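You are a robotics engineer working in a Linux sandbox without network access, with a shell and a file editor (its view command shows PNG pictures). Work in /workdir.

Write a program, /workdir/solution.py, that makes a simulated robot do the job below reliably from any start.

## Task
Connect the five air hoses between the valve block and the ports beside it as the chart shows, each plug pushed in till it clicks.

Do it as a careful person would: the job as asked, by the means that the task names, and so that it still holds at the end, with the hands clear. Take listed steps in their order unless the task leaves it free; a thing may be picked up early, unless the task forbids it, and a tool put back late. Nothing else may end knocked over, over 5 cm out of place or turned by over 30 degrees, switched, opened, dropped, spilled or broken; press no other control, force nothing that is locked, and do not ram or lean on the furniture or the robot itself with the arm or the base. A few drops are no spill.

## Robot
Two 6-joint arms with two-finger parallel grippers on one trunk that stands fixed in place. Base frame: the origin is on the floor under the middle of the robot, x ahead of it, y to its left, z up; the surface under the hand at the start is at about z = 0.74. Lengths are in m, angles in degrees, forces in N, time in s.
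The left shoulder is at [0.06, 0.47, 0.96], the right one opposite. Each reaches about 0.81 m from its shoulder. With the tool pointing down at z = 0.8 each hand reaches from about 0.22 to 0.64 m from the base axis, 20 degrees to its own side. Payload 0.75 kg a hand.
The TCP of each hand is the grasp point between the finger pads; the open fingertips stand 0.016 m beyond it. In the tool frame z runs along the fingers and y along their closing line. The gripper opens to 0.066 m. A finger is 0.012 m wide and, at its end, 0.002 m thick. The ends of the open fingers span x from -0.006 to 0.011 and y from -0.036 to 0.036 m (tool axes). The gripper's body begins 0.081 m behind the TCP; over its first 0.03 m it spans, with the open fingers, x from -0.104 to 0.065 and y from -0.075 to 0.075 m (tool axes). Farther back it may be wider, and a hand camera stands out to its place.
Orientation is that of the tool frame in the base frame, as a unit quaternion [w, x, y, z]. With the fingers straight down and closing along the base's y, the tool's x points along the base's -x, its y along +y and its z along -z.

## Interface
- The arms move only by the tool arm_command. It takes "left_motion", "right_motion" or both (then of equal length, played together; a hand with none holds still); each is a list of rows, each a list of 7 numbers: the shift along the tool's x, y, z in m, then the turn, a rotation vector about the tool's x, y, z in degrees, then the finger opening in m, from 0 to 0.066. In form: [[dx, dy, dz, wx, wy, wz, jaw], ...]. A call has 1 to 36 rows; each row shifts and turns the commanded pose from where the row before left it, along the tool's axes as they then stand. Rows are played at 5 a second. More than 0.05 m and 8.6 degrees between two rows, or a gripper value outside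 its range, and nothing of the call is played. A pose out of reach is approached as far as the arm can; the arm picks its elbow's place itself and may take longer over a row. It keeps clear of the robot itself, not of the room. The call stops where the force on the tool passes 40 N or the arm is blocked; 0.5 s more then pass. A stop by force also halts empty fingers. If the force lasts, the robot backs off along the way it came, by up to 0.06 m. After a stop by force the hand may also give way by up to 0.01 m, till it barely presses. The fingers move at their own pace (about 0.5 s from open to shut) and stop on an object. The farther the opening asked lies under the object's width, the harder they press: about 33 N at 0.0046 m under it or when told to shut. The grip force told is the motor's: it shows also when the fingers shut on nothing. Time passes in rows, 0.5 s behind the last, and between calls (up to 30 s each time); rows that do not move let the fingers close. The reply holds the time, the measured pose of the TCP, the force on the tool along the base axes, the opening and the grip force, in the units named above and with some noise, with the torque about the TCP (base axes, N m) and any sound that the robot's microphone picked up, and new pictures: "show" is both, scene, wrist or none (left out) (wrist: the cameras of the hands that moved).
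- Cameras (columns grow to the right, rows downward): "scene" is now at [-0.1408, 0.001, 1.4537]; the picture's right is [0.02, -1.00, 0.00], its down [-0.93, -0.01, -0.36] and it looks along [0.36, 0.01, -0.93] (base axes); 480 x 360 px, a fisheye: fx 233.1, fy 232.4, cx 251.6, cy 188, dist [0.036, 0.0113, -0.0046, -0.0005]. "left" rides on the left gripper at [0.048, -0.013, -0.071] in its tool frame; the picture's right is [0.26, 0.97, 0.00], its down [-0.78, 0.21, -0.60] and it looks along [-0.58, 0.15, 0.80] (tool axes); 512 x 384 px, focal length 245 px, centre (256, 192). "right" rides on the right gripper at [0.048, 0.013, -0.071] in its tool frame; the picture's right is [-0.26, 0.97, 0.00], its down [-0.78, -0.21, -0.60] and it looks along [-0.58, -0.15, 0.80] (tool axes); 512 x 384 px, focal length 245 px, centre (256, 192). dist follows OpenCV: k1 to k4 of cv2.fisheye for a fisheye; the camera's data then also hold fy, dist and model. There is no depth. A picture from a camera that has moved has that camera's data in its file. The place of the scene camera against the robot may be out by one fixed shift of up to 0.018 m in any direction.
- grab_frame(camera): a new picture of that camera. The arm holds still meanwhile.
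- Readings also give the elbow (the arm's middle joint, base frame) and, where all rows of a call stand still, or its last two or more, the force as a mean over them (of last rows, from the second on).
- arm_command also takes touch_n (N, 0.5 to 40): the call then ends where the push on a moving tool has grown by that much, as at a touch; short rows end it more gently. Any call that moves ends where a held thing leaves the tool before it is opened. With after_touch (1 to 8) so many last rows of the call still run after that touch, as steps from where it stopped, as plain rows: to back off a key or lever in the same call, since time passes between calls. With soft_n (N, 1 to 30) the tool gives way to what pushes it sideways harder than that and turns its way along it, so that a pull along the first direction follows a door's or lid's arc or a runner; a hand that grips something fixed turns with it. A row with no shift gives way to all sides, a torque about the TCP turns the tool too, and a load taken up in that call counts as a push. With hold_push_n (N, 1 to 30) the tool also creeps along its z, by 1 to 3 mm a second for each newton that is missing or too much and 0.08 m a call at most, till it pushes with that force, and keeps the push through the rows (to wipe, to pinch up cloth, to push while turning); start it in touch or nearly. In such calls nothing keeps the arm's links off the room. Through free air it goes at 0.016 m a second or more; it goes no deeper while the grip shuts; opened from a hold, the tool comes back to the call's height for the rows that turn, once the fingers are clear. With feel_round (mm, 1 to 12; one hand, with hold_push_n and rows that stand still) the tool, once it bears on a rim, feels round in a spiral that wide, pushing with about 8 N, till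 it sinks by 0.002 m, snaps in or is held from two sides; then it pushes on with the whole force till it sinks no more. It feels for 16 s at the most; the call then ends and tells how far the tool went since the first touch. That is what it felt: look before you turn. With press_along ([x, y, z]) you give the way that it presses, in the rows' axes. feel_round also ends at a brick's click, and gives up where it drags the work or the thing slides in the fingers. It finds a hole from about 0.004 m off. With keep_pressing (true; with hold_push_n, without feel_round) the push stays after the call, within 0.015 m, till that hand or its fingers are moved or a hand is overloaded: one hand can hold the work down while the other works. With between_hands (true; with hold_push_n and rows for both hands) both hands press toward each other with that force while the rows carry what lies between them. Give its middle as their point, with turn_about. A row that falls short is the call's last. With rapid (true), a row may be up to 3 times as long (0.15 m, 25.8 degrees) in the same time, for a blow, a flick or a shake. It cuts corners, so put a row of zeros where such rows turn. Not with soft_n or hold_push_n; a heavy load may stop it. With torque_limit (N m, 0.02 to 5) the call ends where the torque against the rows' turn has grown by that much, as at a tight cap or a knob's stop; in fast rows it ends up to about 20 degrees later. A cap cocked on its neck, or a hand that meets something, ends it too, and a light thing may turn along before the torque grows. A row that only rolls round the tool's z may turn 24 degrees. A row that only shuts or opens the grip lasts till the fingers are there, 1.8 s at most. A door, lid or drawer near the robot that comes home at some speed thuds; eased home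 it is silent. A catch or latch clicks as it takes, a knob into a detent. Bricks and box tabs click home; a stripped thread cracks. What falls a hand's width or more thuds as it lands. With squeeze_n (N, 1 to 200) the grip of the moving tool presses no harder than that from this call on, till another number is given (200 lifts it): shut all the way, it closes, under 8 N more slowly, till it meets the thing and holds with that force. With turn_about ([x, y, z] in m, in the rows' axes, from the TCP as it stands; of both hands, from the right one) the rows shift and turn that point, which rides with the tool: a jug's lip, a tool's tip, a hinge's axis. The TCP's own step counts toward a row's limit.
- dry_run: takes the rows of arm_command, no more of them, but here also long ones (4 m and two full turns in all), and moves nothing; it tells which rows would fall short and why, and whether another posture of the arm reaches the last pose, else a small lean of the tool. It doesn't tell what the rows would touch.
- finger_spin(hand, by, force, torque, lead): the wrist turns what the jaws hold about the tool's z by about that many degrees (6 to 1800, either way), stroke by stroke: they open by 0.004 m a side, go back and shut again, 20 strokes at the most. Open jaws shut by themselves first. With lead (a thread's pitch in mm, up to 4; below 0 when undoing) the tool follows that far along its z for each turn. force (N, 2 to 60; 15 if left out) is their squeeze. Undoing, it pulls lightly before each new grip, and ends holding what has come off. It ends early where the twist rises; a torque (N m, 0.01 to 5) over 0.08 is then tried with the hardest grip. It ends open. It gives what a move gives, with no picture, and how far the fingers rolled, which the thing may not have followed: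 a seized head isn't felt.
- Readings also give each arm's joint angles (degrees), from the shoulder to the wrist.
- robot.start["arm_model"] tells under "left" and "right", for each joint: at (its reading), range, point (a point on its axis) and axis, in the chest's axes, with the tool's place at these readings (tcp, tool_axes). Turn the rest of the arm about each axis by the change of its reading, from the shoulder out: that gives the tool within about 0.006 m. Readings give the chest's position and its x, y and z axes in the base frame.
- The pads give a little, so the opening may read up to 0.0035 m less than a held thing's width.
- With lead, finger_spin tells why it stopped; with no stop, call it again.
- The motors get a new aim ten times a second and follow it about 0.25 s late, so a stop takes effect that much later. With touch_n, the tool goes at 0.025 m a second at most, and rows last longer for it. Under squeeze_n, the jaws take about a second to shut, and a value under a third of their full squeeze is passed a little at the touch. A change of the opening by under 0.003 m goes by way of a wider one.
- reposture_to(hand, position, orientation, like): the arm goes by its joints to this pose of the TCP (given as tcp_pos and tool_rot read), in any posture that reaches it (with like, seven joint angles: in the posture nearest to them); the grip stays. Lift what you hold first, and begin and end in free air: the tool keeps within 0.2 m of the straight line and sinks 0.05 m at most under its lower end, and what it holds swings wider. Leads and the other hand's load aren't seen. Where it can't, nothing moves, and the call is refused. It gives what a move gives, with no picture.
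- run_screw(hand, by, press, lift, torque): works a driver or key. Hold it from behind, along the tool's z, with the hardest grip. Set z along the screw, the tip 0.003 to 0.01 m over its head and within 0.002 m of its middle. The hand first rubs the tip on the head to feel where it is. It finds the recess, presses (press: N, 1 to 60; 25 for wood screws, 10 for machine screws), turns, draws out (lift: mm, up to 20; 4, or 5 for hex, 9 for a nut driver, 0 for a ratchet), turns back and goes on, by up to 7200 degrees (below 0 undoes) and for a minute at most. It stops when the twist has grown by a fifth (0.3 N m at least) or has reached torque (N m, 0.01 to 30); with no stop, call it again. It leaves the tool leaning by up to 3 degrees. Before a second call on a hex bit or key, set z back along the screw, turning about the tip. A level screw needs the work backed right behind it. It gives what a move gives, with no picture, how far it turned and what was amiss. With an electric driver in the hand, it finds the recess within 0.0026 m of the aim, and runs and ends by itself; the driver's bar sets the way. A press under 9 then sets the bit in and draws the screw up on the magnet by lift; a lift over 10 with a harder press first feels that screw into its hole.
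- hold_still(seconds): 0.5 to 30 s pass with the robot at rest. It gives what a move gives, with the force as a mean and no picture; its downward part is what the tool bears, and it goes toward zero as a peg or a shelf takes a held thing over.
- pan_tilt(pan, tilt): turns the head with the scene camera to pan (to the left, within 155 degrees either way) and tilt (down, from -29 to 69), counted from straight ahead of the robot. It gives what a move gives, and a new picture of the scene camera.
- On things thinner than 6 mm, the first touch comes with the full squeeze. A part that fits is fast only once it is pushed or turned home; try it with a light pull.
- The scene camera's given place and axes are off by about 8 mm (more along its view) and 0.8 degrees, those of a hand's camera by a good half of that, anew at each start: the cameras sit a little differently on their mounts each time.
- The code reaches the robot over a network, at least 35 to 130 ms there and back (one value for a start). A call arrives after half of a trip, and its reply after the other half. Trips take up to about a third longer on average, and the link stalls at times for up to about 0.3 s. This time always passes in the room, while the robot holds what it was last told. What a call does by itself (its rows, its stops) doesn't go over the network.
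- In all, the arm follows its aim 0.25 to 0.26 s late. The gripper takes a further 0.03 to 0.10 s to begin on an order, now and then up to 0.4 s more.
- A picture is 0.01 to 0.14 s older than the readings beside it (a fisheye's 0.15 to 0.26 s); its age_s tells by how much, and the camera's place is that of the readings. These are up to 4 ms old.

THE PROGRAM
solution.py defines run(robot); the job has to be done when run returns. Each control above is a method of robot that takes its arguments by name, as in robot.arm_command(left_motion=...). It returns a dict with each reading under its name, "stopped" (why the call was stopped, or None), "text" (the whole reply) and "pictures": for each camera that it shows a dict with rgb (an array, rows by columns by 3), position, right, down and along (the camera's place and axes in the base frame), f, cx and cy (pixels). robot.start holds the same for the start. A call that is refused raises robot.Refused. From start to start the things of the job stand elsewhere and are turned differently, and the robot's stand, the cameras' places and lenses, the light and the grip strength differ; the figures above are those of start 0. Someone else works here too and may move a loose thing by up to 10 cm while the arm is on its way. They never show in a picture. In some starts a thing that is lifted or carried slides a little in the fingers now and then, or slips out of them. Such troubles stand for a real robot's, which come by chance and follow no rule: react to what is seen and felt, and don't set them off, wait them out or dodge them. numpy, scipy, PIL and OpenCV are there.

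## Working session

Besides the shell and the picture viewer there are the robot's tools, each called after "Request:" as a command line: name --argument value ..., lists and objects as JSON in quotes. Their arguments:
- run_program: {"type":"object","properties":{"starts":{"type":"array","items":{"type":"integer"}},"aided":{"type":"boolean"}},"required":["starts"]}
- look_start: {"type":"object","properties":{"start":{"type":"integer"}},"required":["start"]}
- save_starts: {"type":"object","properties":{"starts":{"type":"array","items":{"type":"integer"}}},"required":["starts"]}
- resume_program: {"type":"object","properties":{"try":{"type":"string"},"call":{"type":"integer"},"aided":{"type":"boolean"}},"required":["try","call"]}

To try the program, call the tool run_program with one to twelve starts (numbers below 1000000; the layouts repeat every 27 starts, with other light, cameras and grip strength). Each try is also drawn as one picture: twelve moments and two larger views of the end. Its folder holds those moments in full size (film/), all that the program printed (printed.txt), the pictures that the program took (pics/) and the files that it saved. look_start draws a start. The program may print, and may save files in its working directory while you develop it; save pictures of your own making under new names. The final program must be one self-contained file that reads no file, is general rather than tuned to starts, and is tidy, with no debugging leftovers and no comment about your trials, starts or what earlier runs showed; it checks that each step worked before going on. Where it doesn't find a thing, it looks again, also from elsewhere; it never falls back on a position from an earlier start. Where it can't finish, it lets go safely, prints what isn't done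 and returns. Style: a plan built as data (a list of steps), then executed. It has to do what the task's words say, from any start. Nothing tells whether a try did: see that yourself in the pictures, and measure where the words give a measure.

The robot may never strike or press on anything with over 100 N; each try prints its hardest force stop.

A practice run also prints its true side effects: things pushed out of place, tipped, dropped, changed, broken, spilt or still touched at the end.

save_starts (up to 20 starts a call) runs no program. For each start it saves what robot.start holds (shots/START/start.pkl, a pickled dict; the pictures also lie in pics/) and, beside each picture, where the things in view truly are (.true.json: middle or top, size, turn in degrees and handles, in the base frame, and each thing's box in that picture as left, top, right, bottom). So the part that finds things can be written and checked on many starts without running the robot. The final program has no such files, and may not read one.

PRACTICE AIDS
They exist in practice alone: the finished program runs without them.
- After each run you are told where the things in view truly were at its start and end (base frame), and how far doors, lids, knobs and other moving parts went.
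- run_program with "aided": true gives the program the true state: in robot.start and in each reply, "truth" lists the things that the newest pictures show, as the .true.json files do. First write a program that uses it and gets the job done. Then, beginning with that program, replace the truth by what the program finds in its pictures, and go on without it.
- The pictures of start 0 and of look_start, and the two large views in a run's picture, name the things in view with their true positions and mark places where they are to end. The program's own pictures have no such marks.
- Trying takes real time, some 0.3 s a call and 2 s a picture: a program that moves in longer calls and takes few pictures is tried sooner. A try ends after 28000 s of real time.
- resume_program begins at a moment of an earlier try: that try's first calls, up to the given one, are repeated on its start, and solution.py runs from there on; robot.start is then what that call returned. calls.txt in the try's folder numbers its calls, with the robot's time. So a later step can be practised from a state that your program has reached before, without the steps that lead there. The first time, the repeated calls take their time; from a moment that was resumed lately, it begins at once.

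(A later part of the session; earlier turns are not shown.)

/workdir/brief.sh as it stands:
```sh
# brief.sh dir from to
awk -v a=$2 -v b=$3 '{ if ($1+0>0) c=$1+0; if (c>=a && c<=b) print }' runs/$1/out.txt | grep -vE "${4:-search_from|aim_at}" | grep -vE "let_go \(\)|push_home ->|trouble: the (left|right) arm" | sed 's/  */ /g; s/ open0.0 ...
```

```bash
cd /workdir && cat src/i_job.py
```

```text
# ---------------------------------------------------------------- the job

# Distances from the faces between which loose things are safe: nearer, they would end up under
# the connected plugs; farther out, or too far to the left, they might slide over the table's edge.
FRONT_ZONE, EDGE_ZONE, LEFT_ZONE = 0.07, 0.252, 0.365
CARRY_HEIGHT = TABLE + 0.072
# The way to a port: (gap before it, height over it) of the plug's tip at each look.
APPROACH = [(0.055, 0.033), (0.025, 0.008), (0.012, 0.001)]
# Where the left camera sees a plug's tip that is in line with its port; the right one sees the mirror image.
TIP_BIAS = np.array([0, -0.0004, 0.0007])
# How deep the tip of a plug goes into its port, and by how much it may be seen short of that.
HOME_DEPTH, HOME_PLAY = 0.013, 0.0007
MOST_FORCE, MOST_TUG = 33, 18
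HOVER_JAW, HOSE_JAW, PULL = 0.036, 0.0025, 0.05
# How far connected hoses arch out from the faces, how far a plug trails behind the carried one,
# and how far to the right and left a hose may be drawn.
ARCH_REACH, TRAIL, DRAW_LIMITS = 0.21, 0.50, (-0.45, 0.40)


class Job(Bench):
    """The handling of the plugs."""

    def __init__(self, robot):
        super().__init__(robot)
        self.troubles = (Stuck, robot.Refused, ValueError, cv2.error)
        self.holder, self.held, self.handled, self.marks = None, None, False, {}
        self.misses, self.drags, self.chance = 0, 0, np.random.default_rng(0)

    def mating(self, panel, port, held, roll, gap, rise=0.0):
        """The tool's pose that holds the plug's tip `gap` before a port."""
        return panel * Pose(port_place(port) - TIP + [-gap, 0, rise], turn(X * roll)) * held.inv()

    def best_roll(self, hand, port, held):
        """The cost and the roll of the easiest way to push a plug, held so, into a port."""
        options = []
        for roll in (0, -10, 10, -20, 20, -30, 30):
            home, before = (self.mating(self.panel, port, held, roll, *at) for at in ((-HOME_DEPTH, 0), APPROACH[0]))
            ease, room = min(hand.ease(home), hand.ease(before) + 3), self.clearance(home, 0.024)
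            if ease > 0 and room > 0:
                options.append((0.03 * abs(roll) + 0.3 * max(0, 7 - ease) + 300 * max(0, 0.004 - room), roll))
        return min(options, default=(np.inf, 0))

    def twists_hose(self, grasp, port, side):
        """Whether the wrist would have to turn the plug the wrong way round to face the port."""
        hand, roll = grasp.hand, self.best_roll(grasp.hand, port, grasp.held)[1]
        goal = self.mating(self.panel, port, grasp.held, roll, *APPROACH[0])
        path = np.linspace(hand.joints_for(goal), hand.joints_for(grasp.shut), 10)
        noses = np.array([(hand.pose_at(q) * grasp.held).R[:, 0] for q in path])
        heading = np.unwrap([heading_of(nose) for nose in noses], period=360)[-1]
        return not -100 < heading * side < 260 or np.abs(noses[:, 2]).max() > 0.7

    def grasps(self, thing, radius=PLUG_RADIUS, goal=None, like=None):
        """Ways to take a thing as (cost, fit for the goal, grasp), the best first.

        A goal is a port with the side on which the hose is to leave it. With `like`, only ways near that grasp."""
        styles, leans = product(self.hands, (0, 180), (22, 32, 42, 10, 0, -12)), np.arange(-32, 33, 8)
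        if like:
            styles, leans = [(like.hand, like.flip, like.pitch)], like.lean + np.arange(-8, 9, 4)
        elif radius == HOSE_RADIUS:
            styles = product(self.hands, (0, 180), (0, 18, -12))
        options = []
        for hand, flip, pitch in styles:
            onward = np.inf
            if goal and not flip and pitch > 15:
                onward = self.best_roll(hand, goal[0], Pose(SEAT, attitude(0, pitch).T))[0]
            for lean, play in product(leans, (0.013, 0.007)):
                grasp = Grasp(hand, thing, radius, self.table, flip, pitch, lean, play)
                room = min(self.clearance(grasp.open, grasp.jaw), self.clearance(grasp.above, HOVER_JAW) * 3 - 0.012)
                if room < -0.008 and not like:
                    continue
                ease = min(hand.ease(grasp.open), hand.ease(grasp.above) + 2) + (3 if like else 0)
                cost = 0.06 * abs(lean) + 0.02 * abs(pitch - (22 if onward < np.inf else 5)) + flip / 360
                cost += 130 * (0.013 - play) + 0.25 * max(0, 7 - ease) + 400 * (max(0, 0.004 - room) + max(0, -room))
                if ease > 0:
                    options.append([cost + (min(onward, 4) if goal else 0), onward < np.inf, grasp])
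        for option in sorted(options, key=lambda option: option[0]):
            if option[1]:
                if not self.twists_hose(option[2], *goal):
                    break
                option[:2] = option[0] + 4, False
        return sorted(options, key=lambda option: option[0])

    def choose(self, options):
        """The cheapest of (cost, ...); after misses, one of the nearly cheapest, so that the next try differs."""
        if not options:
            raise Stuck("no hand can get at the plug")
        return min(options, key=lambda option: option[0] + min(self.misses, 3) * self.chance.random())[1:]

    def hover(self, colour, thing, radius, goal=None):
        """Brings a hand over a plug or a piece of hose, till a close look finds it where it was expected."""
        spot = self.spot_plug if radius == PLUG_RADIUS else self.spot_hose
        for _ in range(3):
            fit, grasp = self.choose(self.grasps(thing, radius, goal))
            grasp.hand.anchor()
            view = self.travel(grasp.hand, grasp.above, grasp.up, jaw=HOVER_JAW, look=True)
            before, thing = thing, spot(view, colour, thing)
            if np.linalg.norm(thing.p - before.p) < 0.015 and thing.R[:, 0] @ before.R[:, 0] > 0.95:
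                return view, thing, fit, self.choose(self.grasps(thing, radius, like=grasp))[1]
        raise Stuck(f"the {colour} hose was not seen twice in the same place")

    def close_on(self, colour, grasp, held, slide=None):
        """Lowers the open fingers round a thing, shuts them and lifts it, after a slide if one is given.

        The fingers come in to a plug's flanks while still above the hoses on the table, and slide down along them."""
        hand, width = grasp.hand, 2 * grasp.radius
        above, beside = (grasp.open.shifted(grasp.up * lift) for lift in (width + 0.004, max(0, width - 0.01)))
        hand.go(above, jaw=grasp.jaw, pace=0.3)
        hand.settle(above, grasp.play / 5, grasp.up)
        hand.go(beside, pace=0.07, touch=15)
        short = (hand.pose.p - beside.p) @ grasp.up
        if short > 0.006:
            raise Stuck("something is in the fingers' way")
        if grasp.radius == PLUG_RADIUS:
            hand.grip(width + 0.002)
            push, lift = Z * 0, -0.001
        else:
            push, lift = Z * -3, max(short, 0) - 0.001
        hand.go(grasp.shut.shifted(grasp.up * lift), jaw=width + 0.002, pace=0.07, push=push, free=False)
        if (hand.pose.p - grasp.shut.p) @ grasp.up > 0.002:
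            hand.go(hand.pose.shifted(grasp.up * 0.0003), push=push, free=False)
        self.holder, self.held = hand, held
        hand.grip(0 if grasp.radius == PLUG_RADIUS else HOSE_JAW)
        self.check_grip()
        if hand.opening > width + 0.001:
            raise Stuck("the fingers did not close on the thing alone")
        if slide is not None:
            hand.go(hand.pose.shifted(slide), pace=0.25)
        cramped = self.clearance(hand.pose, width) < 0.012
        view = hand.go(hand.pose.shifted(Z * 0.018 - X * 0.03 if cramped else grasp.up * 0.025), pace=0.3, look=True)
        self.check_grip()
        if self.misses < 5 and pinched_share(view, set(self.taken.values()) - {colour}) > 0.09:
            raise Stuck("a connected hose lies between the fingers")
        return view

    def overhang(self, view, colour, thing):
        """How much of the room round a thing is taken up by other hoses that are connected, low or arching."""
        height = np.clip(0.4 * (self.panel.inv()(thing.p)[0] + 0.16), 0, 0.018)
        return crowding(view, view.masks, set(self.taken.values()) - {colour}, thing, height)

    def overreach(self, colour, plug, moved):
        """How much farther into the edge zones a hose would be pushed if one of its plugs were moved so."""
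        far = max(self.last_seen[colour] + [plug], key=lambda other: np.linalg.norm(other.p - plug.p))
        ports, reaches = [port for port, taken in self.taken.items() if taken == colour], []
        for pose in (plug, moved):
            push = max(0, np.linalg.norm(far.p - plug.p) - np.linalg.norm(far.p - pose.p))
            x, y, _ = self.panel.inv()([far(X * push), pose(X * -0.09)]).T
            loose = np.r_[-x - EDGE_ZONE, y - LEFT_ZONE]
            reaches.append(bulge(ports[0], self.panel.inv() * pose) - EDGE_ZONE if ports else loose)
        return max(0, np.max(reaches[1] - np.maximum(reaches[0], 0)))

    def slide_for(self, view, colour, plug, grasp):
        """The shift that draws a plug's nose from under another hose; None if there is no need or no room."""
        nose, slide = plug * Pose(TIP), Z * 0.004 - unit(plug.R[:, 0] * [1, 1, 0]) * 0.03
        crossed = (crowding(view, view.masks, set(TINTS) - {colour}, nose) > 0.15
                   or self.overhang(view, colour, nose) > 0.04)
        after = grasp.shut.shifted(slide)
        free = grasp.hand.ease(after) > 0 and self.clearance(after, 0.016) > 0.002
        return slide if crossed and free and self.overreach(colour, plug, plug.shifted(slide)) < 0.005 else None

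    def is_covered(self, view, colour, plug):
        """Whether the fingers would catch another hose with this plug."""
        return (bare_share(view, colour, plug) < 0.9 or crowding(view, view.masks, set(TINTS) - {colour}, plug) > 0.22
                or (self.panel.inv()(plug.p)[0] > -0.15 and self.overhang(view, colour, plug) > 0.06))

    def pick(self, colour, plug, goal=None):
        """Lifts a plug, and tells whether it is held well enough for the goal.

        One that lies under a hose or against a block, or has been missed twice, is taken by its own hose."""
        if self.drags >= self.misses // 2 and self.grasps(plug):
            view, plug, fit, grasp = self.hover(colour, plug, PLUG_RADIUS, goal)
            room = self.clearance(grasp.open, grasp.jaw)
            drags_first = 3 if self.is_covered(view, colour, plug) else 2 * (room < 0 or abs(grasp.lean) > 25)
            if room > -0.003 and self.drags >= self.misses // 2 + drags_first:
                view = self.close_on(colour, grasp, grasp.held, self.slide_for(view, colour, plug, grasp))
                held, met = track_held(view, colour, grasp.held, 0.008)
                if met < 0.33:
                    return False
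                if bare_share(view, colour, view.tool * held) < 0.9 - 0.04 * self.misses:
                    raise Stuck("another hose lies between the fingers")
                self.held = held
                return fit and self.holds_well(goal[0])
        self.pick_by_hose(colour, plug)
        return False

    def free_pull(self, space, colour, plug, piece):
        """The shift that pulls a piece of hose away from its plug: short of connected hoses and of the edge zone."""
        shifts = np.linspace(0, unit((piece.p - plug.p) * [1, 1, 0]) * PULL, 11)
        room = space[self.cell_of(self.panel.inv()(piece.p + shifts))]
        safe = [self.overreach(colour, plug, plug.shifted(shift)) < 0.005 for shift in shifts]
        return shifts[np.logical_and.accumulate((room >= min(room[0], 0.008)) & safe)][-1] * (room[0] > 0)

    def pick_by_hose(self, colour, plug):
        """Takes a free piece of hose near a plug, and pulls the plug back by it."""
        self.drags += 1
        plug = Pose([*plug.p[:2], self.table + PLUG_RADIUS], turn(Z * heading_of(plug.R[:, 0])))
        behind = plug(X * -0.04)
        x, y, _ = self.panel.inv()(behind - Y * 0.02 * np.sign(behind[1]))
        view = self.look_down((np.clip(x - 0.08, -0.25, -0.12), y, 0.12))
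        pieces = [item for item in self.hose_near(view, colour, behind, 0.14) if plug.inv()(item[1].p)[0] < -0.028]
        space, options = self.space_from(set(self.taken.values()) - {colour}), []
        for crowded, piece in sorted(pieces, key=lambda item: np.linalg.norm(item[1].p - behind))[:10]:
            alone = sum(np.linalg.norm(piece.p - other.p) < 0.025 for _, other in pieces) < 2
            hemmed = max(0, 0.03 - space[self.cell_of(self.panel.inv()(piece.p))])
            hemmed += PULL - np.linalg.norm(self.free_pull(space, colour, plug, piece))
            cost = 30 * np.linalg.norm(piece.p - behind) + 25 * crowded + 60 * hemmed + alone
            options += [(cost + more, piece) for more, _, _ in self.grasps(piece, HOSE_RADIUS)[:1]]
        _, piece, _, grasp = self.hover(colour, *self.choose(options), HOSE_RADIUS)
        self.close_on(colour, grasp, grasp.shut.inv() * plug)
        hand = grasp.hand
        x, y, z = self.panel.inv()(hand.pose.p + self.free_pull(space, colour, plug, piece))
        pose = Pose(self.panel([np.clip(x, -0.25, -0.06), y, z]), hand.pose.R)
        if hand.ease(pose) > -3:
            hand.go(pose, pace=0.4)
            self.check_grip()

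    def check_grip(self):
        hand = self.holder
        if hand.squeeze < 1 or (hand.opening < 0.011 and not hand.jaw):
            raise Stuck("the fingers do not hold the thing")

    def holds_well(self, port):
        """Whether the plug sits deep enough between the pads, and so that the hand can bring it home."""
        tip = self.held.inv()(finger_hull(0)[:4].mean(0))
        return tip[2] < -0.002 and abs(tip[0]) < 0.011 and self.best_roll(self.holder, port, self.held)[0] < np.inf

    def carry(self, pose, height, **options):
        """Brings the held plug to a tool pose, at a height and clear of the blocks."""
        hand, via = self.holder, []
        for end in (hand.pose, pose):
            x, y, _ = self.panel.inv()(end.p)
            via.append([*self.panel([min(x, -0.08), y, 0])[:2], max(height, end.p[2])])
        view = hand.go(pose, via, pace=0.6, **options)
        self.check_grip()
        if np.linalg.norm(hand.pose.p - pose.p) > 0.015:
            raise Stuck("the hose is caught")
        return view

    def is_fenced_off(self, plug, goal):
        """Whether connected hoses arch over the way from a plug back to its port, so that it would hook them."""
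        (x, y, _), home, side = self.panel.inv()(plug.p), port_place(goal[0])[1], goal[1]
        return x > -ARCH_REACH and any(0 < (port_place(port)[1] - home) * side < (y - home) * side + 0.03
                                       for port in self.taken)

    def draw_through(self, trailing, goal):
        """Pulls the held plug aside till the one that trails behind it has slid in front of its own port.

        That one is steered inside or outside the line on which the connected hoses come down on the table."""
< truncated lines 250-273 >
... here.p) @ [8, 15, 0]
            cost += 250 * self.overreach(colour, plug, self.panel * pose)
            if dragged:
                way = np.linspace(here(fingers), pose(fingers), 24)[2:]
                crossings = way[lanes[self.cell_of(way)] < CELL, 0]
                cost += 4 * (here.inv()(pose.p)[0] > 0.02) + 2.5 * crossings.any() + 3 * (crossings > -0.13).any()
            options.append((cost, self.panel * pose))
        return [pose for _, pose in sorted(options, key=lambda option: option[0])]

    def set_down(self, colour, goal=None):
        """Lays the held plug on a free place, from which it can be taken for the goal if there is one."""
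        hand, held = self.holder, self.held
        plug, choice, tried = hand.pose * held, None, []
        for place in self.free_places(colour, plug):
            if any(np.linalg.norm(place.p - other.p) < 0.06 and place.R[:, 0] @ other.R[:, 0] > 0.9 for other in tried):
                continue
            tools = [place * Pose(Z * 0.004, turn(X * lean)) * held.inv() for lean in (0, -15, 15)]
            tools = [tool for tool in tools if hand.ease(tool) > 0 and abs(hand.joints_for(tool)[5] - hand.q[5]) < 200]
            if not tools:
                continue
            tried.append(place)
            choice = choice or (place, tools[0])
            if not goal or any(fit and cost < 3 for cost, fit, _ in self.grasps(place, goal=goal)[:1]):
                choice = place, tools[0]
                break
        if choice is None:
            raise Stuck("there is no free place for the plug")
        place, tool = choice
        near = np.linalg.norm(place.p - plug.p) < 0.13 and (hand.jaw or not self.taken)
        height = TABLE + (0.05 if hand.jaw else 0.035) if near else CARRY_HEIGHT
        self.carry(tool.shifted(Z * 0.02), height, touch=MOST_TUG if hand.jaw and self.taken else None)
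        hand.go(tool, pace=0.1, touch=10)
        self.last_seen[colour] = self.last_seen[colour] + [place]
        self.release(Z * 0.04)

    def release(self, retreat):
        hand, self.holder, self.handled = self.holder, None, True
        hand.grip(hand.opening + 0.011)
        hand.go(hand.pose.shifted(retreat), pace=0.4, free=False)

    def aim_at(self, view, colour, port, panel):
        """Measures anew where the plug sits in the fingers and, past it, where the port is."""
        held, met = track_held(view, colour, self.held, 0.005)
        if met > 0.35:
            self.held = held
        hide(view, view.tool * self.held, lathe(PROFILE, 8))
        for taken in self.taken:
            hide(view, panel * Pose(port_place(taken) - X * BODY[-1, 0]), lathe(PROFILE[:7], 8))
        seen, met = track_panel(view, panel, 0.005, [0.002] * 3 + [0.5] * 3, self.taken)
        return seen.shifted(TIP_BIAS * [1, self.holder.side, 1]) if met > 0.35 else panel

    def tip_at(self, panel, port):
        """Where the held plug's tip is, from the mouth of a port."""
        return (panel.inv() * self.holder.pose * self.held)(TIP) - port_place(port)

    def lean_in(self, *pushes):
        """Pushes the held plug along its port with one force after the other, and eases off."""
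        hand, inward = self.holder, self.panel.R[:, 0]
        for push in pushes:
            if np.linalg.norm(hand.force) < MOST_FORCE:
                hand.go(hand.pose.shifted(inward * 0.002), push=inward * push, free=False)
        hand.go(hand.pose, free=False)

    def feed(self, panel, port, roll):
        """Feeds the held plug into a port in short steps. Tells whether it clicked.

        Where it makes no way, the push grows and the tip feels round."""
        hand, inward, stalls = self.holder, panel.R[:, 0], 0
        for _ in range(30):
            tip = self.tip_at(panel, port)
            depth = tip[0] + 0.003
            if tip[0] < -0.002 and np.hypot(*tip[1:]) > 0.0012:
                depth = min(depth, -0.003)
            push = min(2.0 * stalls, 20 if tip[0] > 0.003 else 5)
            nudge = turn(X * 140 * stalls) @ Z * min(0.0005 * stalls, 0.001 if tip[0] > 0.003 else 0.002)
            hand.go(self.mating(panel, port, self.held, roll, -depth).shifted(panel.R @ nudge),
                    push=inward * push, free=depth < -0.001)
            if hand.clicked:
                self.lean_in(max(push + 3, 11))
                return True
            stalls += tip[0] > -0.002 and self.tip_at(panel, port)[0] < tip[0] + 0.0012
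            if stalls > (12 if tip[0] > 0.003 else 7) or np.linalg.norm(hand.force) > MOST_FORCE:
                break
        self.lean_in()
        return False

    def push_home(self, colour, port):
        """Brings the held plug to a port and pushes it in. Tells whether it clicked; if not, it is still held."""
        hand, panel = self.holder, self.panel
        roll = self.best_roll(hand, port, self.held)[1]

        def before(gap, rise=0.0):
            return self.mating(panel, port, self.held, roll, gap, rise)

        panel = self.aim_at(self.carry(before(*APPROACH[0]), CARRY_HEIGHT, look=True), colour, port, panel)
        for _ in range(3):
            for gap, rise in APPROACH[1:]:
                if not self.holds_well(port):
                    return False
                panel = self.aim_at(hand.go(before(gap, rise), pace=0.3, look=True), colour, port, panel)
            if self.feed(panel, port, roll):
                return True
            for pull in (0, 3, 6, 9, 12):
                if self.tip_at(panel, port)[0] > -0.003:
                    hand.go(before(0.006 - self.tip_at(panel, port)[0]), push=panel.R[:, 0] * -pull, free=False)
            self.check_grip()
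            panel = self.aim_at(hand.go(before(0.012), pace=0.2, look=True), colour, port, panel)
        return False

    def connect_end(self, colour, ports):
        """Takes one of the loose plugs of a hose to its port, or at least to a better place."""
        left, right = sorted(ports, key=lambda port: -port_place(port)[1])
        goals = [goal for goal in ((left, 1), (right, -1)) if goal[0] not in self.taken]
        plugs, trailing = sorted(self.last_seen[colour], key=lambda plug: -plug.p[1]), None
        if len(plugs) == 2:
            # The end goes first that frees the other one, or else draws the hose out rather than bunching it up.
            merits = [self.is_fenced_off(plugs[1 - end], goals[1 - end])
                      + np.linalg.norm(self.panel(port_place(goals[end][0])) - plugs[1 - end].p) for end in (0, 1)]
            end = int(np.argmax(merits) + self.misses // 4) % 2
            plug, goal, trailing = plugs[end], goals[end], (plugs[1 - end], goals[1 - end])
        else:
            plug, hose = plugs[0], self.cells[self.cover[colour]]
            goal = goals[-1 if (hose[:, 1] > self.panel.inv()(plug.p)[1]).sum() > len(hose) / 2 else 0]
        ready = self.pick(colour, plug, goal)
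        if ready and trailing and self.is_fenced_off(*trailing):
            self.draw_through(*trailing)
        if ready and self.push_home(colour, goal[0]):
            self.taken[goal[0]], self.misses, self.drags = colour, 0, 0
            self.last_seen[colour].remove(plug)
            self.leave_seated()
            self.check_port(goal[0])
        else:
            self.set_down(colour, goal)
            self.misses += 0.5

    def leave_seated(self):
        self.release((self.holder.pose * self.held).R[:, 2] * 0.035 - X * 0.012)

    def look_at_port(self, port, limit):
        """Looks steeply down on a connected port, from more sides where its plug seems to stand out near the limit.

        Tells how far it stands out, or None if it is not there."""
        place, outs = self.panel(port_place(port) + Z * 0.05), []
        hand = self.hands[int(place[1] < 0)]
        for yaw in np.multiply((-5, -18, 8), hand.side):
            poses = (Pose(place - turn(Z * yaw) @ X * (0.026 + 0.0005 * (pitch + abs(yaw))), attitude(yaw, pitch))
                     for pitch in range(0, 40, 5))
            pose = next((pose for pose in poses if hand.ease(pose) > 0 and self.clearance(pose, WIDE) > 0.006), None)
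            if pose:
                seen = self.plug_in_port(self.travel(hand, pose, jaw=WIDE, look=True), self.taken[port], port)
                outs += [seen[1]] if seen else []
            if outs and np.mean(outs) < limit - HOME_PLAY / 3:
                break
        return np.median(outs) if outs else None

    def push_again(self, port, out):
        """Takes hold of a plug that has crept out of its port, and pushes it home."""
        holds = [(hand, Pose(SEAT, attitude(0, pitch).T)) for hand, pitch in product(self.hands, (22, 32, 42))]
        options = [(*self.best_roll(hand, port, held), hand, held) for hand, held in holds]
        roll, hand, held = self.choose([option for option in options if option[0] < np.inf])

        def round_plug(panel, gap, lift):
            return self.mating(panel, port, held * Pose(Z * -lift), roll, out - HOME_DEPTH + gap)

        view = self.travel(hand, round_plug(self.panel, 0.012, 0.04), unit(Z - X), jaw=0.029, look=True)
        panel, out = self.plug_in_port(view, self.taken[port], port) or (self.panel, out)
        hand.settle(round_plug(panel, 0.002, 0.02), 0.002, Z)
        hand.go(round_plug(panel, 0.001, 0), pace=0.07, touch=15)
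        self.holder, self.held = hand, held
        hand.grip(0)
        if hand.opening > 0.011:
            self.lean_in(3, 7, 11, 14, 16)
        self.leave_seated()

    def check_port(self, port):
        """Sees to it that a connected plug is home. One that has left its port counts as loose again.

        How it looks right after a push is the mark by which it is judged later on."""
        limit = self.marks.get(port, 0) + HOME_PLAY
        for tries_left in (2, 1, 0):
            out = self.look_at_port(port, limit)
            if out is None or out < limit or not tries_left:
                break
            self.marks.pop(port, None)
            self.push_again(port, max(out, 0))
            limit = 2 * HOME_PLAY
        if out is None or out > HOME_DEPTH / 2:
            del self.taken[port]
            self.marks.pop(port, None)
        else:
            self.marks.setdefault(port, np.clip(out, -2 * HOME_PLAY, HOME_PLAY))

    def let_go(self):
        """Lays down what a hand may still hold, right where it is, and opens."""
        hand = self.holder
        if hand is None:
            return
        if hand.opening > 0.002 and hand.pose.p[2] > TABLE + 0.025:
            back = self.panel.R[:, 0] * min(0, -0.1 - self.panel.inv()(hand.pose.p)[0])
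            for shift in (back, Z * (TABLE + 0.022 - hand.pose.p[2])):
                if hand.ease(hand.pose.shifted(shift)) > -8:
                    hand.go(hand.pose.shifted(shift), pace=0.15, touch=12)
        self.release(hand.pose.R[:, 2] * -0.03)

    def attempt(self, action, *arguments):
        """Runs an action; after trouble, leaves the hands empty for the next one."""
        try:
            action(*arguments)
            return True
        except self.troubles as trouble:
            print(f"  trouble: {trouble}")
            self.misses += 1
            if action != self.let_go:
                self.attempt(self.let_go)
            return False

    def draw_back(self, colour, plug):
        self.pick(colour, plug)
        self.set_down(colour)
        self.misses, self.drags = 0, 0

    def gather(self):
        """Draws the plugs that lie close before the blocks, or at the table's edge, onto the open table."""
        for _ in range(5):
            near = [(colour, plug) for colour, plugs in self.survey(list(TINTS)).items() for plug in plugs
                    if not FRONT_ZONE < -self.panel.inv()(plug.p)[0] < EDGE_ZONE]
            if not near:
                return
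            for colour, plug in sorted(near, key=lambda item: item[1].p[0]):
                self.attempt(self.draw_back, colour, plug)
        raise Stuck("a plug may still lie close to the blocks or the edge")

    def bring_out(self, colour, ports):
        """Draws a plug that cannot be seen into the open by its hose."""
        plug = self.hose_end(colour, port_place(max(ports, key=self.taken.__contains__)))
        if plug is None:
            raise Stuck(f"the {colour} hose is not to be seen")
        self.pick_by_hose(colour, plug)
        self.set_down(colour)
        self.misses += 1

    def connect(self, colour, *ports):
        self.misses, self.drags = 0, 0
        for _ in range(14):
            if self.loose_count(colour) and self.misses < 7 and self.attempt(self.survey, [colour]):
                self.attempt(self.connect_end if self.last_seen[colour] else self.bring_out, colour, ports)
                self.mend()
        if self.loose_count(colour):
            raise Stuck(f"the {colour} hose is not connected")

    def mend(self):
        """Where a plug was heard to pop out of its port, puts it back before more hoses come to lie over it."""
        if any(hand.popped for hand in self.hands):
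            for hand in self.hands:
                hand.popped = False
            done = [line for line in self.lines if not self.loose_count(line[0])]
            self.check_ports()
            for line in done:
                self.attempt(self.connect, *line)

    def check_ports(self):
        """Looks at every connected port, unless no hose has been handled since this was last done."""
        if self.handled:
            self.handled = False
            for port in PORT_NAMES:
                if port in self.taken:
                    self.attempt(self.check_port, port)

    def withdraw(self):
        self.let_go()
        for hand in self.hands:
            self.park(hand)


# ---------------------------------------------------------------- the plan

# Steps are (action, arguments, whether the rest depends on it).
PREPARATION = [("find_panel", (), True), ("calibrate", ("right",), True), ("calibrate", ("left",), True),
               ("read_chart", (), True), ("gather", (), False)]


def work_plan(lines):
    """Connects the chart's lines from left to right and checks them; later rounds make good what is amiss."""
    lines = sorted(lines, key=lambda line: -min(port_place(port)[1] for port in line[1:]))
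    return ([("connect", line, False) for line in lines] + [("check_ports", (), False)]) * 3


def execute(job, plan):
    for action, arguments, essential in plan:
        if not job.attempt(getattr(job, action), *arguments) and essential:
            return False
    return True


def run(robot):
    job = Job(robot)
    if execute(job, PREPARATION):
        execute(job, work_plan(job.lines))
    else:
        print("NOT done: no hose is connected")
    job.attempt(job.withdraw)
    for colour, *ports in job.lines:
        missing = " and ".join(port for port in ports if job.taken.get(port) != colour)
        print(f"{colour} hose: " + (f"NOT connected to {missing}" if missing else f"joins {' and '.join(ports)}"))
```

```bash
cd /workdir && sh brief.sh 033_start175 0 2000 "search_from|aim_at|hover|survey|look_at_port|check_port" 130 | head -190; tail -12 runs/033_start175/printed.txt
```

```text
 18 calibrate -> right n7 panel [ 0.5084 -0.0174 0.7826] 0.2 f244.8 mount[ 46.7 12.8 -67. ] faults[ 0.9 0.4 0.1 -0.9 -1.2 -5.5 0.1
 26 calibrate -> left n6 panel [ 0.5059 -0.0152 0.7819] 0.6 f244.4 mount[ 46. -13.3 -67.4] faults[-0.1 0.2 0.2 -0.5 1.7 0.9 -0.2] 
 26 read_chart ()
 31 read_chart -> [('white', '1', 'SUCK'), ('blue', '2', 'FOLD'), ('red', '3', 'BACK'), ('yellow', '4', 'EJECT'), ('green', '5', '
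 38 pick (green <-45 70 7.2 h82 t0>)
 38 choose -> (False G(l f0 p10 l-16 j29 room4 ease7))
 40 spot_plug -> <-44 70 8.4 h85 t0> crowd0.00 err[-4.9 4.7 -2.7] 1 tilt90
 40 choose -> (False G(l f0 p10 l-16 j29 room5 ease6))
 46 pick -> False held[ 1.7 -0.1 12.6] p9 met0.52 open0.016 err[-4.5 4.9 -2. ] 0 tilt90
 46 set_down (green)
 50 set_down -> <-184 60 8.0 h85 t0>
 50 pick (blue <-23 171 6.7 h93 t-2>)
 50 choose -> (False G(l f0 p0 l-24 j29 room6 ease7))
 53 spot_plug -> <-24 171 6.4 h92 t1> crowd0.00 err[-5. 6.6 -4.7] 0 tilt90
 53 choose -> (False G(l f0 p0 l-20 j29 room4 ease17))
 60 pick -> False held[ 0.8 0.1 14.5] p-1 met0.53 open0.0162 err[-4.5 7.7 -4.3] 2 tilt90
 60 set_down (blue)
 64 set_down -> <-184 180 8.0 h92 t0>
 64 pick (blue <-16 -294 7.3 h-96 t-0>)
 64 choose -> (False G(r f0 p0 l32 j29 room2 ease10))
 69 spot_plug -> <-21 -247 10.5 h-69 t0> crowd0.00 err[-1.9 4.8 -0.6] 0 tilt90
 69 choose -> (False G(r f180 p-12 l-32 j29 room6 ease13))
 72 spot_plug -> <-19 -244 6.1 h-70 t-0> crowd0.00 err[-0.3 7.9 -5.1] -0 tilt90
 72 choose -> (False G(r f180 p-12 l-32 j29 room5 ease13))
 72 pick_by_hose (blue <-19 -244 6.1 h-70 t-0>)
 74 choose -> (<-54 -171 6.0 h119 t0>)
 74 choose -> (False G(r f0 p-12 l0 j19 room9 ease19))
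 76 spot_hose -> <-54 -170 6.0 h119 t0>
 76 choose -> (False G(r f0 p-12 l0 j19 room9 ease19))
 78 go -> False off[0.9 0.7 3.3] 1 F[-0.6 1.6 9. ] open0.0194
 82 close_on -> open0.0036
 83 pick -> False held[82.6 6. 23. ] p12 met0.53 open0.0036 err[ 146.2 -482.4 16.5] 13 tilt90
 83 set_down (blue)
 87 set_down -> <-172 -240 8.0 h-70 t0>
 98 pick (blue <-192 208 7.2 h97 t1> (FOLD 1))
 98 choose -> (True G(l f0 p22 l0 j29 room106 ease11))
 100 spot_plug -> <-192 208 11.1 h100 t0> crowd0.00 err[-6.2 4.5 -0. ] 1 tilt90
 100 choose -> (False G(l f0 p22 l0 j29 room104 ease10))
 106 pick -> True held[ 3. -0. 8.5] p21 met0.66 err[-5.8 3.8 -0.2] 1 tilt90
 106 push_home (blue FOLD)
 124 feed -> True -8.1,-1.4,0.3 -5.8,0.3,-0.1 -3.0,-0.8,0.4 0.5,-0.5,0.1 2.8,0.0,0.2 4.0,0.1,0.1 5.9,-0.1,0.2 7.2,-0.0,-0.1 7.7,-0
 130 pick (blue <-127 -140 7.4 h-77 t3> (2 -1))
 130 choose -> (True G(r f0 p32 l0 j29 room60 ease12))
 132 spot_plug -> <-130 -142 11.8 h-81 t-2> crowd0.15 err[-2.5 3.7 0.6] 0 tilt88
 132 choose -> (False G(r f0 p32 l0 j29 room60 ease14))
 132 slide_for -> SLIDE
 139 pick -> True held[4.1 0.3 6.5] p31 met0.76 err[-2.5 4. -0.4] 0 tilt89
 139 push_home (blue 2)
 161 feed -> True -11.3,1.6,0.4 -9.3,0.8,-0.4 -6.9,1.2,0.6 -5.1,1.2,-0.4 -2.0,-0.5,-0.2 -0.3,0.4,0.7 0.2,0.4,0.2 2.4,-0.2,0.1P2 4.
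 174 pick (red <-164 -198 6.9 h-107 t-1> (3 -1))
 174 choose -> (True G(r f0 p32 l-8 j29 room55 ease10))
 176 spot_plug -> <-164 -197 11.7 h-105 t1> crowd0.00 err[-1.4 2.8 0.6] 0 tilt90
 176 choose -> (False G(r f0 p32 l-4 j29 room62 ease7))
 182 pick -> True held[5.2 0.2 7.5] p33 met0.82 err[-1.6 3. 0.6] 1 tilt90
 182 draw_through (<-153 258 6.7 h71 t-0> (BACK 1))
 183 push_home (red 3)
 201 feed -> True -10.3,1.0,-0.7 -6.9,-0.4,0.2 -4.1,0.1,-0.2 -0.7,0.3,0.5 0.9,-0.2,-0.1 2.1,0.1,-0.0 3.0,0.3,-0.0P2 4.0,0.4,-0.2P4
 210 pick (red <-132 133 7.9 h95 t0> (BACK 1))
 210 choose -> (True G(l f0 p22 l0 j29 room33 ease11))
 213 spot_plug -> <-133 134 11.0 h88 t4> crowd0.00 err[-5.9 3.9 -1. ] 4 tilt94
 213 choose -> (False G(l f0 p22 l0 j29 room30 ease10))
 219 pick -> True held[ 5.4 -0.1 7.5] p24 met0.68 err[-5.3 3.8 -0.4] 2 tilt91
 219 push_home (red BACK)
 236 feed -> True -8.0,-0.5,0.8 -4.7,-0.6,0.3 -1.5,-0.3,0.1 1.7,0.2,-0.3 3.3,0.3,-0.1 4.3,0.5,0.0 7.2,0.4,0.0P2 8.5,0.6,-0.1P2 9.2
 243 pick (white <-181 -162 6.7 h-117 t0> (SUCK -1))
 243 choose -> (True G(r f0 p22 l-16 j29 room56 ease9))
 245 spot_plug -> <-188 -165 5.7 h-120 t2> crowd0.00 err[-8.5 -1. -5.3] 1 tilt90
 245 choose -> (False G(r f0 p22 l-12 j29 room66 ease3))
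 249 go -> off[ 2.8 -1.9 6.6] 0 F[-3.7 -5.5 17.3] open0.0176
 252 pick -> False held[10.3 0.4 6.9] p24 met0.57 open0.0156 err[-2.2 2.6 -0.1] 0 tilt91
 252 set_down (white (SUCK -1))
 256 set_down -> <-172 -160 8.0 h-121 t0>
 261 pick (white <-172 -160 6.4 h-125 t0> (SUCK -1))
 261 choose -> (True G(r f0 p22 l-16 j29 room45 ease5))
 263 spot_plug -> <-173 -160 12.7 h-126 t-2> crowd0.00 err[-2. 2.7 1.5] -1 tilt90
 263 choose -> (False G(r f0 p22 l-16 j29 room49 ease5))
 269 pick -> True held[4.7 0.3 9.8] p19 met0.66 open0.016 err[-2.1 2. 0.6] 1 tilt90
 269 draw_through (<-91 275 7.2 h99 t0> (1 1))
 270 push_home (white SUCK)
 286 feed -> False -7.1,0.4,0.6 -3.2,-0.8,1.4 -3.9,-0.2,-0.5 -1.5,1.7,-0.1 -0.7,2.5,0.2 -0.5,2.6,-0.1P2 -0.4,2.8,-0.2P4 -0.4,2.7,-
 304 feed -> True -8.4,0.6,0.0 -4.6,-0.6,0.2 -1.5,-0.3,0.8 1.5,-0.1,-0.0 2.9,0.0,-0.0 4.0,0.4,-0.2 7.1,0.3,0.0P2 7.8,0.3,-0.3P2 8.
 311 pick (white <-73 42 8.3 h129 t0> (1 1))
 311 choose -> (False G(l f180 p22 l0 j29 room5 ease16))
 313 spot_plug -> <-76 44 13.1 h130 t4> crowd0.22 err[-6.5 5.5 2.1] 2 tilt90
 313 choose -> (False G(l f180 p22 l0 j29 room7 ease16))
 313 is_covered -> COVERED
 313 pick_by_hose (white <-76 44 13.1 h130 t4>)
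 315 choose -> (<-24 -17 6.0 h119 t0>)
 315 choose -> (False G(r f0 p-12 l-32 j19 room-2 ease11))
 318 spot_hose -> <-24 -18 6.0 h119 t0>
 318 choose -> (False G(r f0 p-12 l-32 j19 room-2 ease12))
 325 ! None the force on the tool passed its limit 1, the hardest at 46 N
 325 go -> True off[-9.6 0.3 10. ] 1 F[-7.3 -6.2 9. ] open0.0178 q[ 54. 51. 74. -40. 40. -26.] want[ 53. 52. 72. -41. 38. -27.]
 trouble: something is in the fingers' way
 332 pick (white <-73 42 8.2 h129 t0> (1 1))
 332 choose -> (False G(l f180 p22 l0 j29 room5 ease16))
 334 spot_plug -> <-75 44 11.8 h131 t5> crowd0.22 err[-6.1 5.5 0.8] 2 tilt90
 334 choose -> (False G(l f180 p22 l-4 j29 room7 ease15))
 334 is_covered -> COVERED
 334 pick_by_hose (white <-75 44 11.8 h131 t5>)
 336 choose -> (<-45 12 6.0 h134 t0>)
 336 choose -> (False G(r f0 p-12 l-16 j19 room4 ease5))
 339 spot_hose -> <-46 10 6.0 h134 t0>
 339 choose -> (False G(r f0 p-12 l-12 j19 room2 ease2))
 341 ! None the force on the tool changed by as muc 1, the hardest at 46 N
 341 go -> True off[0.7 0.8 3.3] 0 F[4.1 3.9 0.3] open0.0188
 trouble: a connected hose lies between the fingers
 347 go -> False off[ 4.4 -2.9 0.8] 0 F[ 6.5 7.8 -1.8] open0.0036
 352 pick (white <-112 39 7.6 h143 t1> (1 1))
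 352 choose -> (False G(l f0 p0 l0 j29 room32 ease5))
 356 spot_plug -> <-116 40 9.0 h141 t0> crowd0.21 err[-5.8 3.4 -2.1] 14 tilt90
 356 choose -> (False G(l f0 p0 l-8 j29 room41 ease7))
 356 is_covered -> COVERED
 356 pick_by_hose (white <-116 40 9.0 h141 t0>)
 358 choose -> (<-85 18 6.0 h149 t0>)
 358 choose -> (False G(l f0 p-12 l0 j19 room20 ease9))
 360 spot_hose -> <-91 20 6.0 h149 t0>
 360 choose -> (False G(l f0 p-12 l0 j19 room25 ease10))
 363 go -> False off[ 3. -1.9 7.4] 1 F[-3.8 5.5 9.9] open0.0192
 trouble: something is in the fingers' way
 368 pick (white <-113 36 6.4 h142 t3> (1 1))
 368 choose -> (True G(r f0 p32 l-24 j29 room14 ease9))
 370 spot_plug -> <-117 36 11.6 h144 t1> crowd0.05 err[-5.8 2.8 0.6] 6 tilt90
 370 choose -> (False G(r f0 p32 l-20 j23 room9 ease8))
 377 pick -> False held[ 0.4 -0. 15.7] p32 met0.43 open0.0162 err[-9.2 5.8 -1.3] 10 tilt90
 377 set_down (white (1 1))
 381 set_down -> <-172 -20 8.0 h144 t0>
 383 pick (white <-172 -24 8.2 h-177 t-0> (1 1))
 383 choose -> (False G(r f0 p-12 l0 j29 room104 ease10))
 385 spot_plug -> <-174 -23 9.1 h-179 t1> crowd0.00 err[-6.3 1.8 -2. ] 1 tilt90
 385 choose -> (False G(r f0 p-12 l0 j29 room103 ease10))
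 391 pick -> False held[3.5 0. 8.5] p-10 met0.58 err[-5.7 1.8 -1.6] -24 tilt90
 391 set_down (white (1 1))
 395 set_down -> <-172 -20 8.0 h135 t0>
 397 pick (white <-170 9 8.6 h172 t-1> (1 1))
 397 choose -> (False G(l f0 p0 l0 j29 room79 ease10))
 401 spot_plug -> <-171 11 9.1 h176 t-0> crowd0.00 err[-4.9 3.3 -2.1] 1 tilt90
 401 choose -> (False G(l f0 p0 l4 j29 room78 ease12))
 407 pick -> False held[1.2 0.3 8.7] p-0 met0.43 err[-4.9 3.5 -1.8] 2 tilt90
 407 set_down (white (1 1))
 409 go -> False off[-1.6 3.5 -1.3] 1 F[-3. 6.9 4.1]
 411 set_down -> <-172 0 8.0 h131 t0>
 415 pick (white <-173 11 6.9 h176 t3> (1 1))
 415 choose -> (False G(l f0 p-12 l0 j29 room98 ease8))
 419 spot_plug -> <-175 13 8.9 h174 t-0> crowd0.00 err[-5.4 4.2 -2.2] 2 tilt90
 419 choose -> (False G(l f0 p-12 l0 j23 room105 ease5))
 425 pick -> False held[ 3.9 -0.3 7.4] p-16 met0.55 err[-3.9 4.7 0.1] 1 tilt91
 425 set_down (white (1 1))
 429 set_down -> <-184 20 8.0 h130 t0>
 433 pick (white <-187 23 6.9 h173 t1> (1 1))
 433 choose -> (False G(l f180 p10 l0 j29 room75 ease16))
 436 spot_plug -> <-187 26 10.7 h170 t0> crowd0.00 err[-3.6 4.4 -0.4] 1 tilt90
 436 choose -> (False G(l f180 p10 l0 j29 room80 ease17))
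 436 slide_for -> SLIDE
 443 pick -> False held[ 2.8 -0.7 5.8] p-14 met0.49 err[-5.3 3.5 1.9] 2 tilt90
 443 set_down (white (1 1))
 447 set_down -> <-184 20 8.0 h126 t0>
 450 pick (white <-189 23 6.7 h174 t1> (1 1))
 450 choose -> (False G(l f0 p0 l0 j29 room91 ease9))
 454 spot_plug -> <-191 25 9.3 h170 t4> crowd0.00 err[-5.7 4.1 -1.7] 1 tilt90
 454 choose -> (False G(l f0 p0 l8 j29 room85 ease11))
 454 slide_for -> SLIDE
 461 pick -> False held[ 3.7 -0.4 8. ] p4 met0.51 err[-3.8 4.5 0.1] 1 tilt90
 461 set_down (white (1 1))
 465 set_down -> <-184 20 8.0 h126 t0>
 469 pick (white <-185 28 6.7 h173 t2> (1 1))
 469 choose -> (False G(r f0 p0 l0 j29 room85 ease9))
 471 spot_plug -> <-189 30 9.0 h170 t-0> crowd0.00 err[-7.6 2.6 -2.1] 1 tilt90
 471 choose -> (False G(r f0 p0 l4 j29 room92 ease7))
 471 slide_for -> SLIDE
 478 pick -> False held[4.7 0.3 6.9] p1 met0.59 err[-6. 2.9 0.4] 0 tilt90
 478 set_down (white (1 1))
 482 set_down -> <-184 20 8.0 h125 t0>
 484 pick (white <-191 34 6.9 h164 t1> (1 1))
 484 choose -> (False G(r f0 p0 l-8 j29 room96 ease11))
 486 spot_plug -> <-194 35 10.5 h167 t-2> crowd0.00 err[-7.1 2.7 -0.7] -1 tilt90
 486 choose -> (False G(r f0 p0 l-12 j29 room107 ease7))
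 486 slide_for -> SLIDE
 488 go -> False off[1.9 3.2 2.3] 1 F[-0.2 -1.2 1.2] open0.0288
 493 pick -> False held[4.3 0.2 8.9] p-2 met0.59 open0.016 err[-5.8 1.7 0.2] -0 tilt90
 493 set_down (white (1 1))
 497 set_down -> <-184 20 8.0 h122 t0>
 trouble: the white hose is not connected
 504 pick (green <-15 -161 7.6 h-81 t1> (BLOW -1))
 504 choose -> (True G(r f0 p22 l24 j29 room-4 ease6))
 506 spot_plug -> <-15 -160 9.8 h-86 t-0> crowd0.00 err[-3.5 4.5 -1.3] -14 tilt90
 506 choose -> (False G(r f0 p22 l24 j29 room-11 ease3))
 506 pick_by_hose (green <-15 -160 9.8 h-86 t-0>)
 509 choose -> (<-17 -125 6.0 h89 t0>)
 509 choose -> (False G(r f0 p0 l-32 j19 room7 ease21))
```

View /workdir/runs/033_start175/film.png

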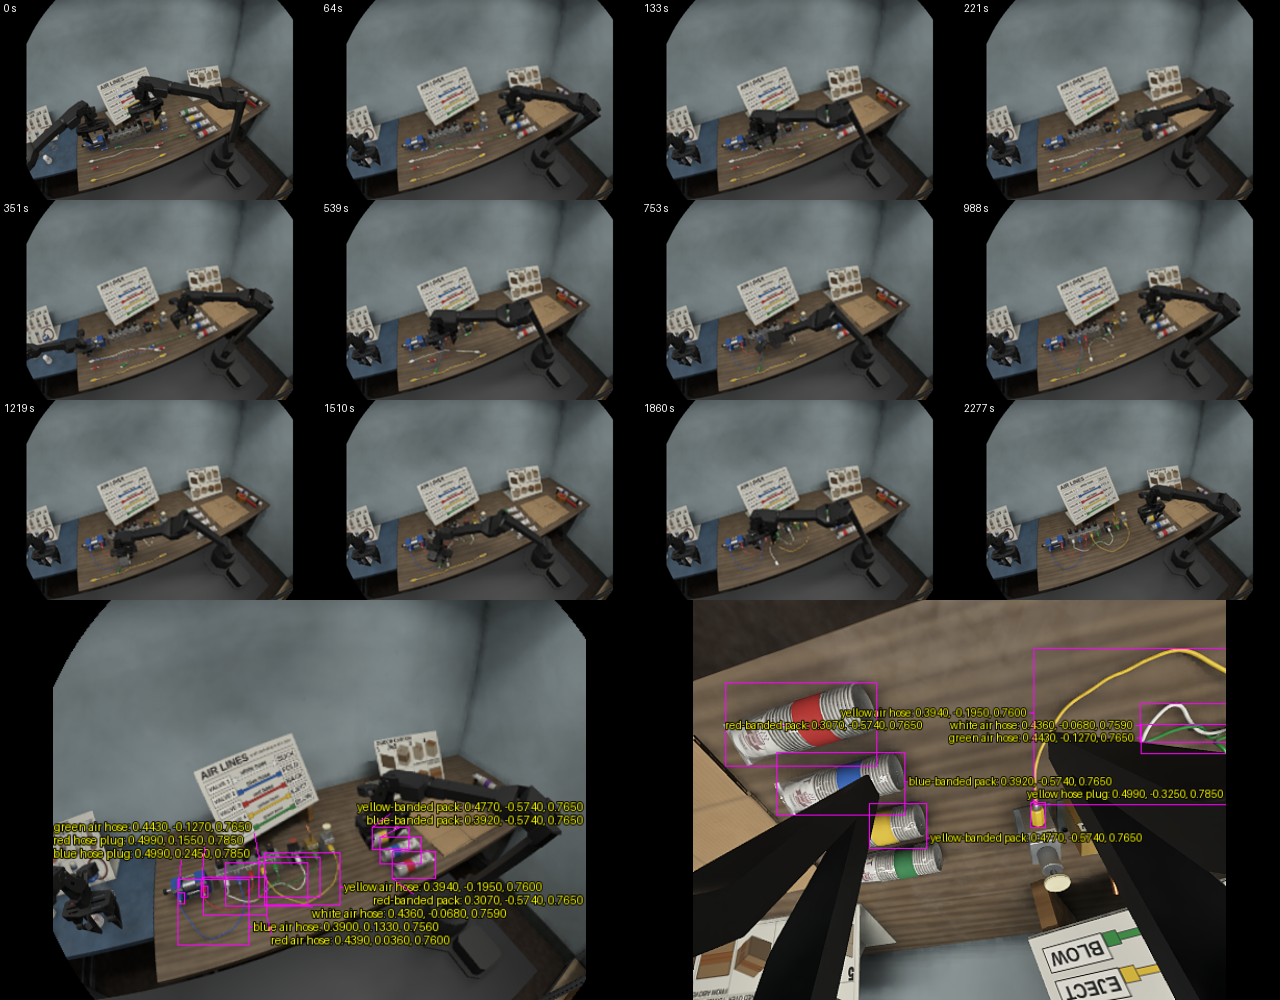

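```bash
cd /workdir && sh brief.sh 033_start175 680 2000 "search_from|aim_at|hover|survey|look_at_port|check_port|choose" 130 | head -90; cat runs/033_start175/printed.txt | tail; sed -n 248,276p src/i_job.py
```

```text
 688 plug_in_port -> 3 2.3 [0.496]
 689 plug_in_port -> 3 1.7 [0.496]
 690 plug_in_port -> 3 1.8 [0.496]
 690 push_again (3 0.00184)
 691 plug_in_port -> 3 2.7 [0.496]
 693 go -> False off[1.4 0.8 2.6] 1 F[-2.3 -4.2 1.3] open0.029
 710 pick (white <-196 40 6.3 h171 t1> (1 1))
 714 spot_plug -> <-197 41 10.7 h173 t-2> crowd0.00 err[-4.9 3.9 -0.5] 1 tilt90
 720 pick -> False held[ 4.5 -0.3 7. ] p8 met0.5 err[-3.7 3.8 0.5] 1 tilt90
 720 set_down (white (1 1))
 724 set_down -> <-196 40 8.0 h129 t0>
 728 pick (white <-199 46 6.5 h154 t0> (1 1))
 730 spot_plug -> <-199 45 14.3 h153 t-4> crowd0.00 err[-4.4 0.2 3. ] -1 tilt90
 736 pick -> False held[2.9 0.2 7.9] p27 met0.66 err[-4.7 1.9 1.3] 1 tilt91
 736 set_down (white (1 1))
 740 set_down -> <-208 -20 8.0 h155 t0>
 742 pick (white <-211 -18 6.8 h-173 t-0> (1 1))
 745 spot_plug -> <-210 -13 12.4 h-173 t0> crowd0.00 err[-2.3 4.9 1.3] 1 tilt90
 745 pick_by_hose (white <-210 -13 12.4 h-173 t0>)
 750 spot_hose -> <-180 -13 6.0 h-1 t0>
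 752 go -> False off[0.4 1. 3.7] 0 F[-0.3 -2. 9.9] open0.0192
 755 ! None the held thing left the tool; the comma 1, the hardest at 46 N
 756 ! None the held thing left the tool; the comma 1, the hardest at 46 N
 757 ! None ght hand): the held thing left the tool; the commanded pose 1, the hardest at 46 N
 758 ! None the held thing left the tool; the comma 1, the hardest at 46 N
 765 pick (white <-213 -10 6.9 h-175 t-0> (1 1))
 767 spot_plug -> <-223 -7 6.4 h-173 t-1> crowd0.00 err[-13.7 3. -4.7] 3 tilt90
 774 pick -> False held[12.9 0.5 4. ] p30 met0.56 open0.0156 err[-4. 1.9 1. ] 1 tilt91
 774 set_down (white (1 1))
 778 set_down -> <-220 -20 8.0 h-175 t0>
 780 pick (white <-219 -20 6.9 h-170 t1> (1 1))
 784 spot_plug -> <-218 -16 14.4 h-168 t-4> crowd0.00 err[-2. 4.9 3.1] 2 tilt90
 790 pick -> False held[ 1.8 -0.2 9.1] p17 met0.56 err[-3. 3.2 0.2] 1 tilt90
 790 set_down (white (1 1))
 794 set_down -> <-220 -20 8.0 h-77 t0>
 797 pick (white <-226 -23 7.7 h-104 t1> (1 1))
 800 spot_plug -> <-225 -18 16.7 h-104 t-7> crowd0.00 err[-3.9 6.3 4.3] 1 tilt90
 806 pick -> False held[ 0.1 -0.2 12.1] p14 met0.63 open0.0154 err[-3.7 3.6 -0.1] 1 tilt91
 806 set_down (white (1 1))
 810 set_down -> <-184 -20 8.0 h-59 t0>
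 813 pick (white <-213 -20 7.5 h-97 t-0> (1 1))
 816 spot_plug -> <-213 -16 12.3 h-97 t-3> crowd0.00 err[-4.2 5.4 1.1] 2 tilt90
 822 pick -> True held[ 3.2 -0.2 11.3] p18 met0.46 open0.0162 err[-3.6 3.5 -1.1] 0 tilt90
 822 push_home (white 1)
 842 feed -> True -10.4,-0.6,-0.1 -7.8,-0.4,-0.3 -4.6,0.5,0.1 -1.7,-0.9,0.4 -0.3,-0.3,-0.1 0.2,-1.2,0.1 0.9,-1.1,0.8P2 3.3,-0.6,1.
 846 plug_in_port -> 1 None [0.499]
 852 push_again (1 6.22e-05)
white hose: joins 1 and SUCK
blue hose: joins 2 and FOLD
red hose: joins 3 and BACK
yellow hose: joins 4 and EJECT
green hose: joins 5 and BLOW
real 3192 cpu 356

        That one is steered inside or outside the line on which the connected hoses come down on the table."""
        hand, (port, side), x = self.holder, goal, self.panel.inv()(trailing.p)[0]
        x = np.clip(x + 2 * ((-0.105 if x > -0.155 else -0.215) - x), -0.225, -0.09)
        wanted = port_place(port)[1] - side * TRAIL
        for y in np.arange(np.clip(wanted, *DRAW_LIMITS), self.panel.inv()(hand.pose.p)[1], side * 0.02):
            height = CARRY_HEIGHT + 0.015 + min(abs(y - wanted), 0.11)
            pose = Pose([*self.panel([x, y, 0])[:2], height], hand.pose.R)
            if hand.ease(pose) > 0 and abs(hand.joints_for(pose)[5] - hand.q[5]) < 120:
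                hand.go(pose, [[*hand.pose.p[:2], CARRY_HEIGHT]], pace=0.5)
                return self.check_grip()

    def free_places(self, colour, plug):
        """Poses for a plug on the open table, the least crowded and nearest first.

        A plug that hangs on its hose is best not pushed ahead, nor dragged across a connected hose."""
        here, dragged = self.panel.inv() * plug, self.holder.jaw > 0
        space, lanes = (self.space_from(set(colours) - {colour}) for colours in (TINTS, self.taken.values()))
        anchors = [port_place(port) - X * 0.06 for port, taken in self.taken.items() if taken == colour]
        heading, fingers, options = heading_of(here.R[:, 0]), self.held.inv().p, []
        for x, y, swing in product(np.arange(-0.22, -0.09, 0.012), np.arange(-0.36, 0.34, 0.02), (0, 45, 90)):
            pose = Pose([x, y, PLUG_RADIUS - PORT_HEIGHT], turn(Z * (heading - np.sign(heading) * swing)))
            if swing > abs(heading) or any(np.linalg.norm(pose.p - anchor) > 0.36 for anchor in anchors):
                continue
            room = space[self.cell_of(pose(np.outer([-0.025, -0.01, 0.005, 0.02], X)))]
            cost = 200 * np.maximum(0, 0.028 - room).mean() + swing / 30 + np.abs(pose.p - here.p) @ [8, 15, 0]
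            cost += 250 * self.overreach(colour, plug, self.panel * pose)
            if dragged:
                way = np.linspace(here(fingers), pose(fingers), 24)[2:]
```

```bash
cd /workdir && cat t_pics.py | head -30; python t_pics.py 033_start175:311,383,397,419,471,497 2>&1 | tail -3
```

```text
from lib import *
ims=[]; cache={}
for a in sys.argv[1:]:
    d,cs=a.split(':'); L=load(d)
    for c in cs.split(','):
        i=int(c)
        while not L[i][2].get('pictures'): i+=1
        p=[p for k,p in L[i][2]['pictures'].items()][0]
        ims.append(txt(draw(View(p),[],sc=1 if len(sys.argv)<9 else .8),f'{d[4:]} {i}'))
if len(ims)>6: ims=[cv2.resize(i,(384,288),interpolation=cv2.INTER_AREA) for i in ims]
wr('a',grid(ims,3 if len(ims)<=6 else 4))
```

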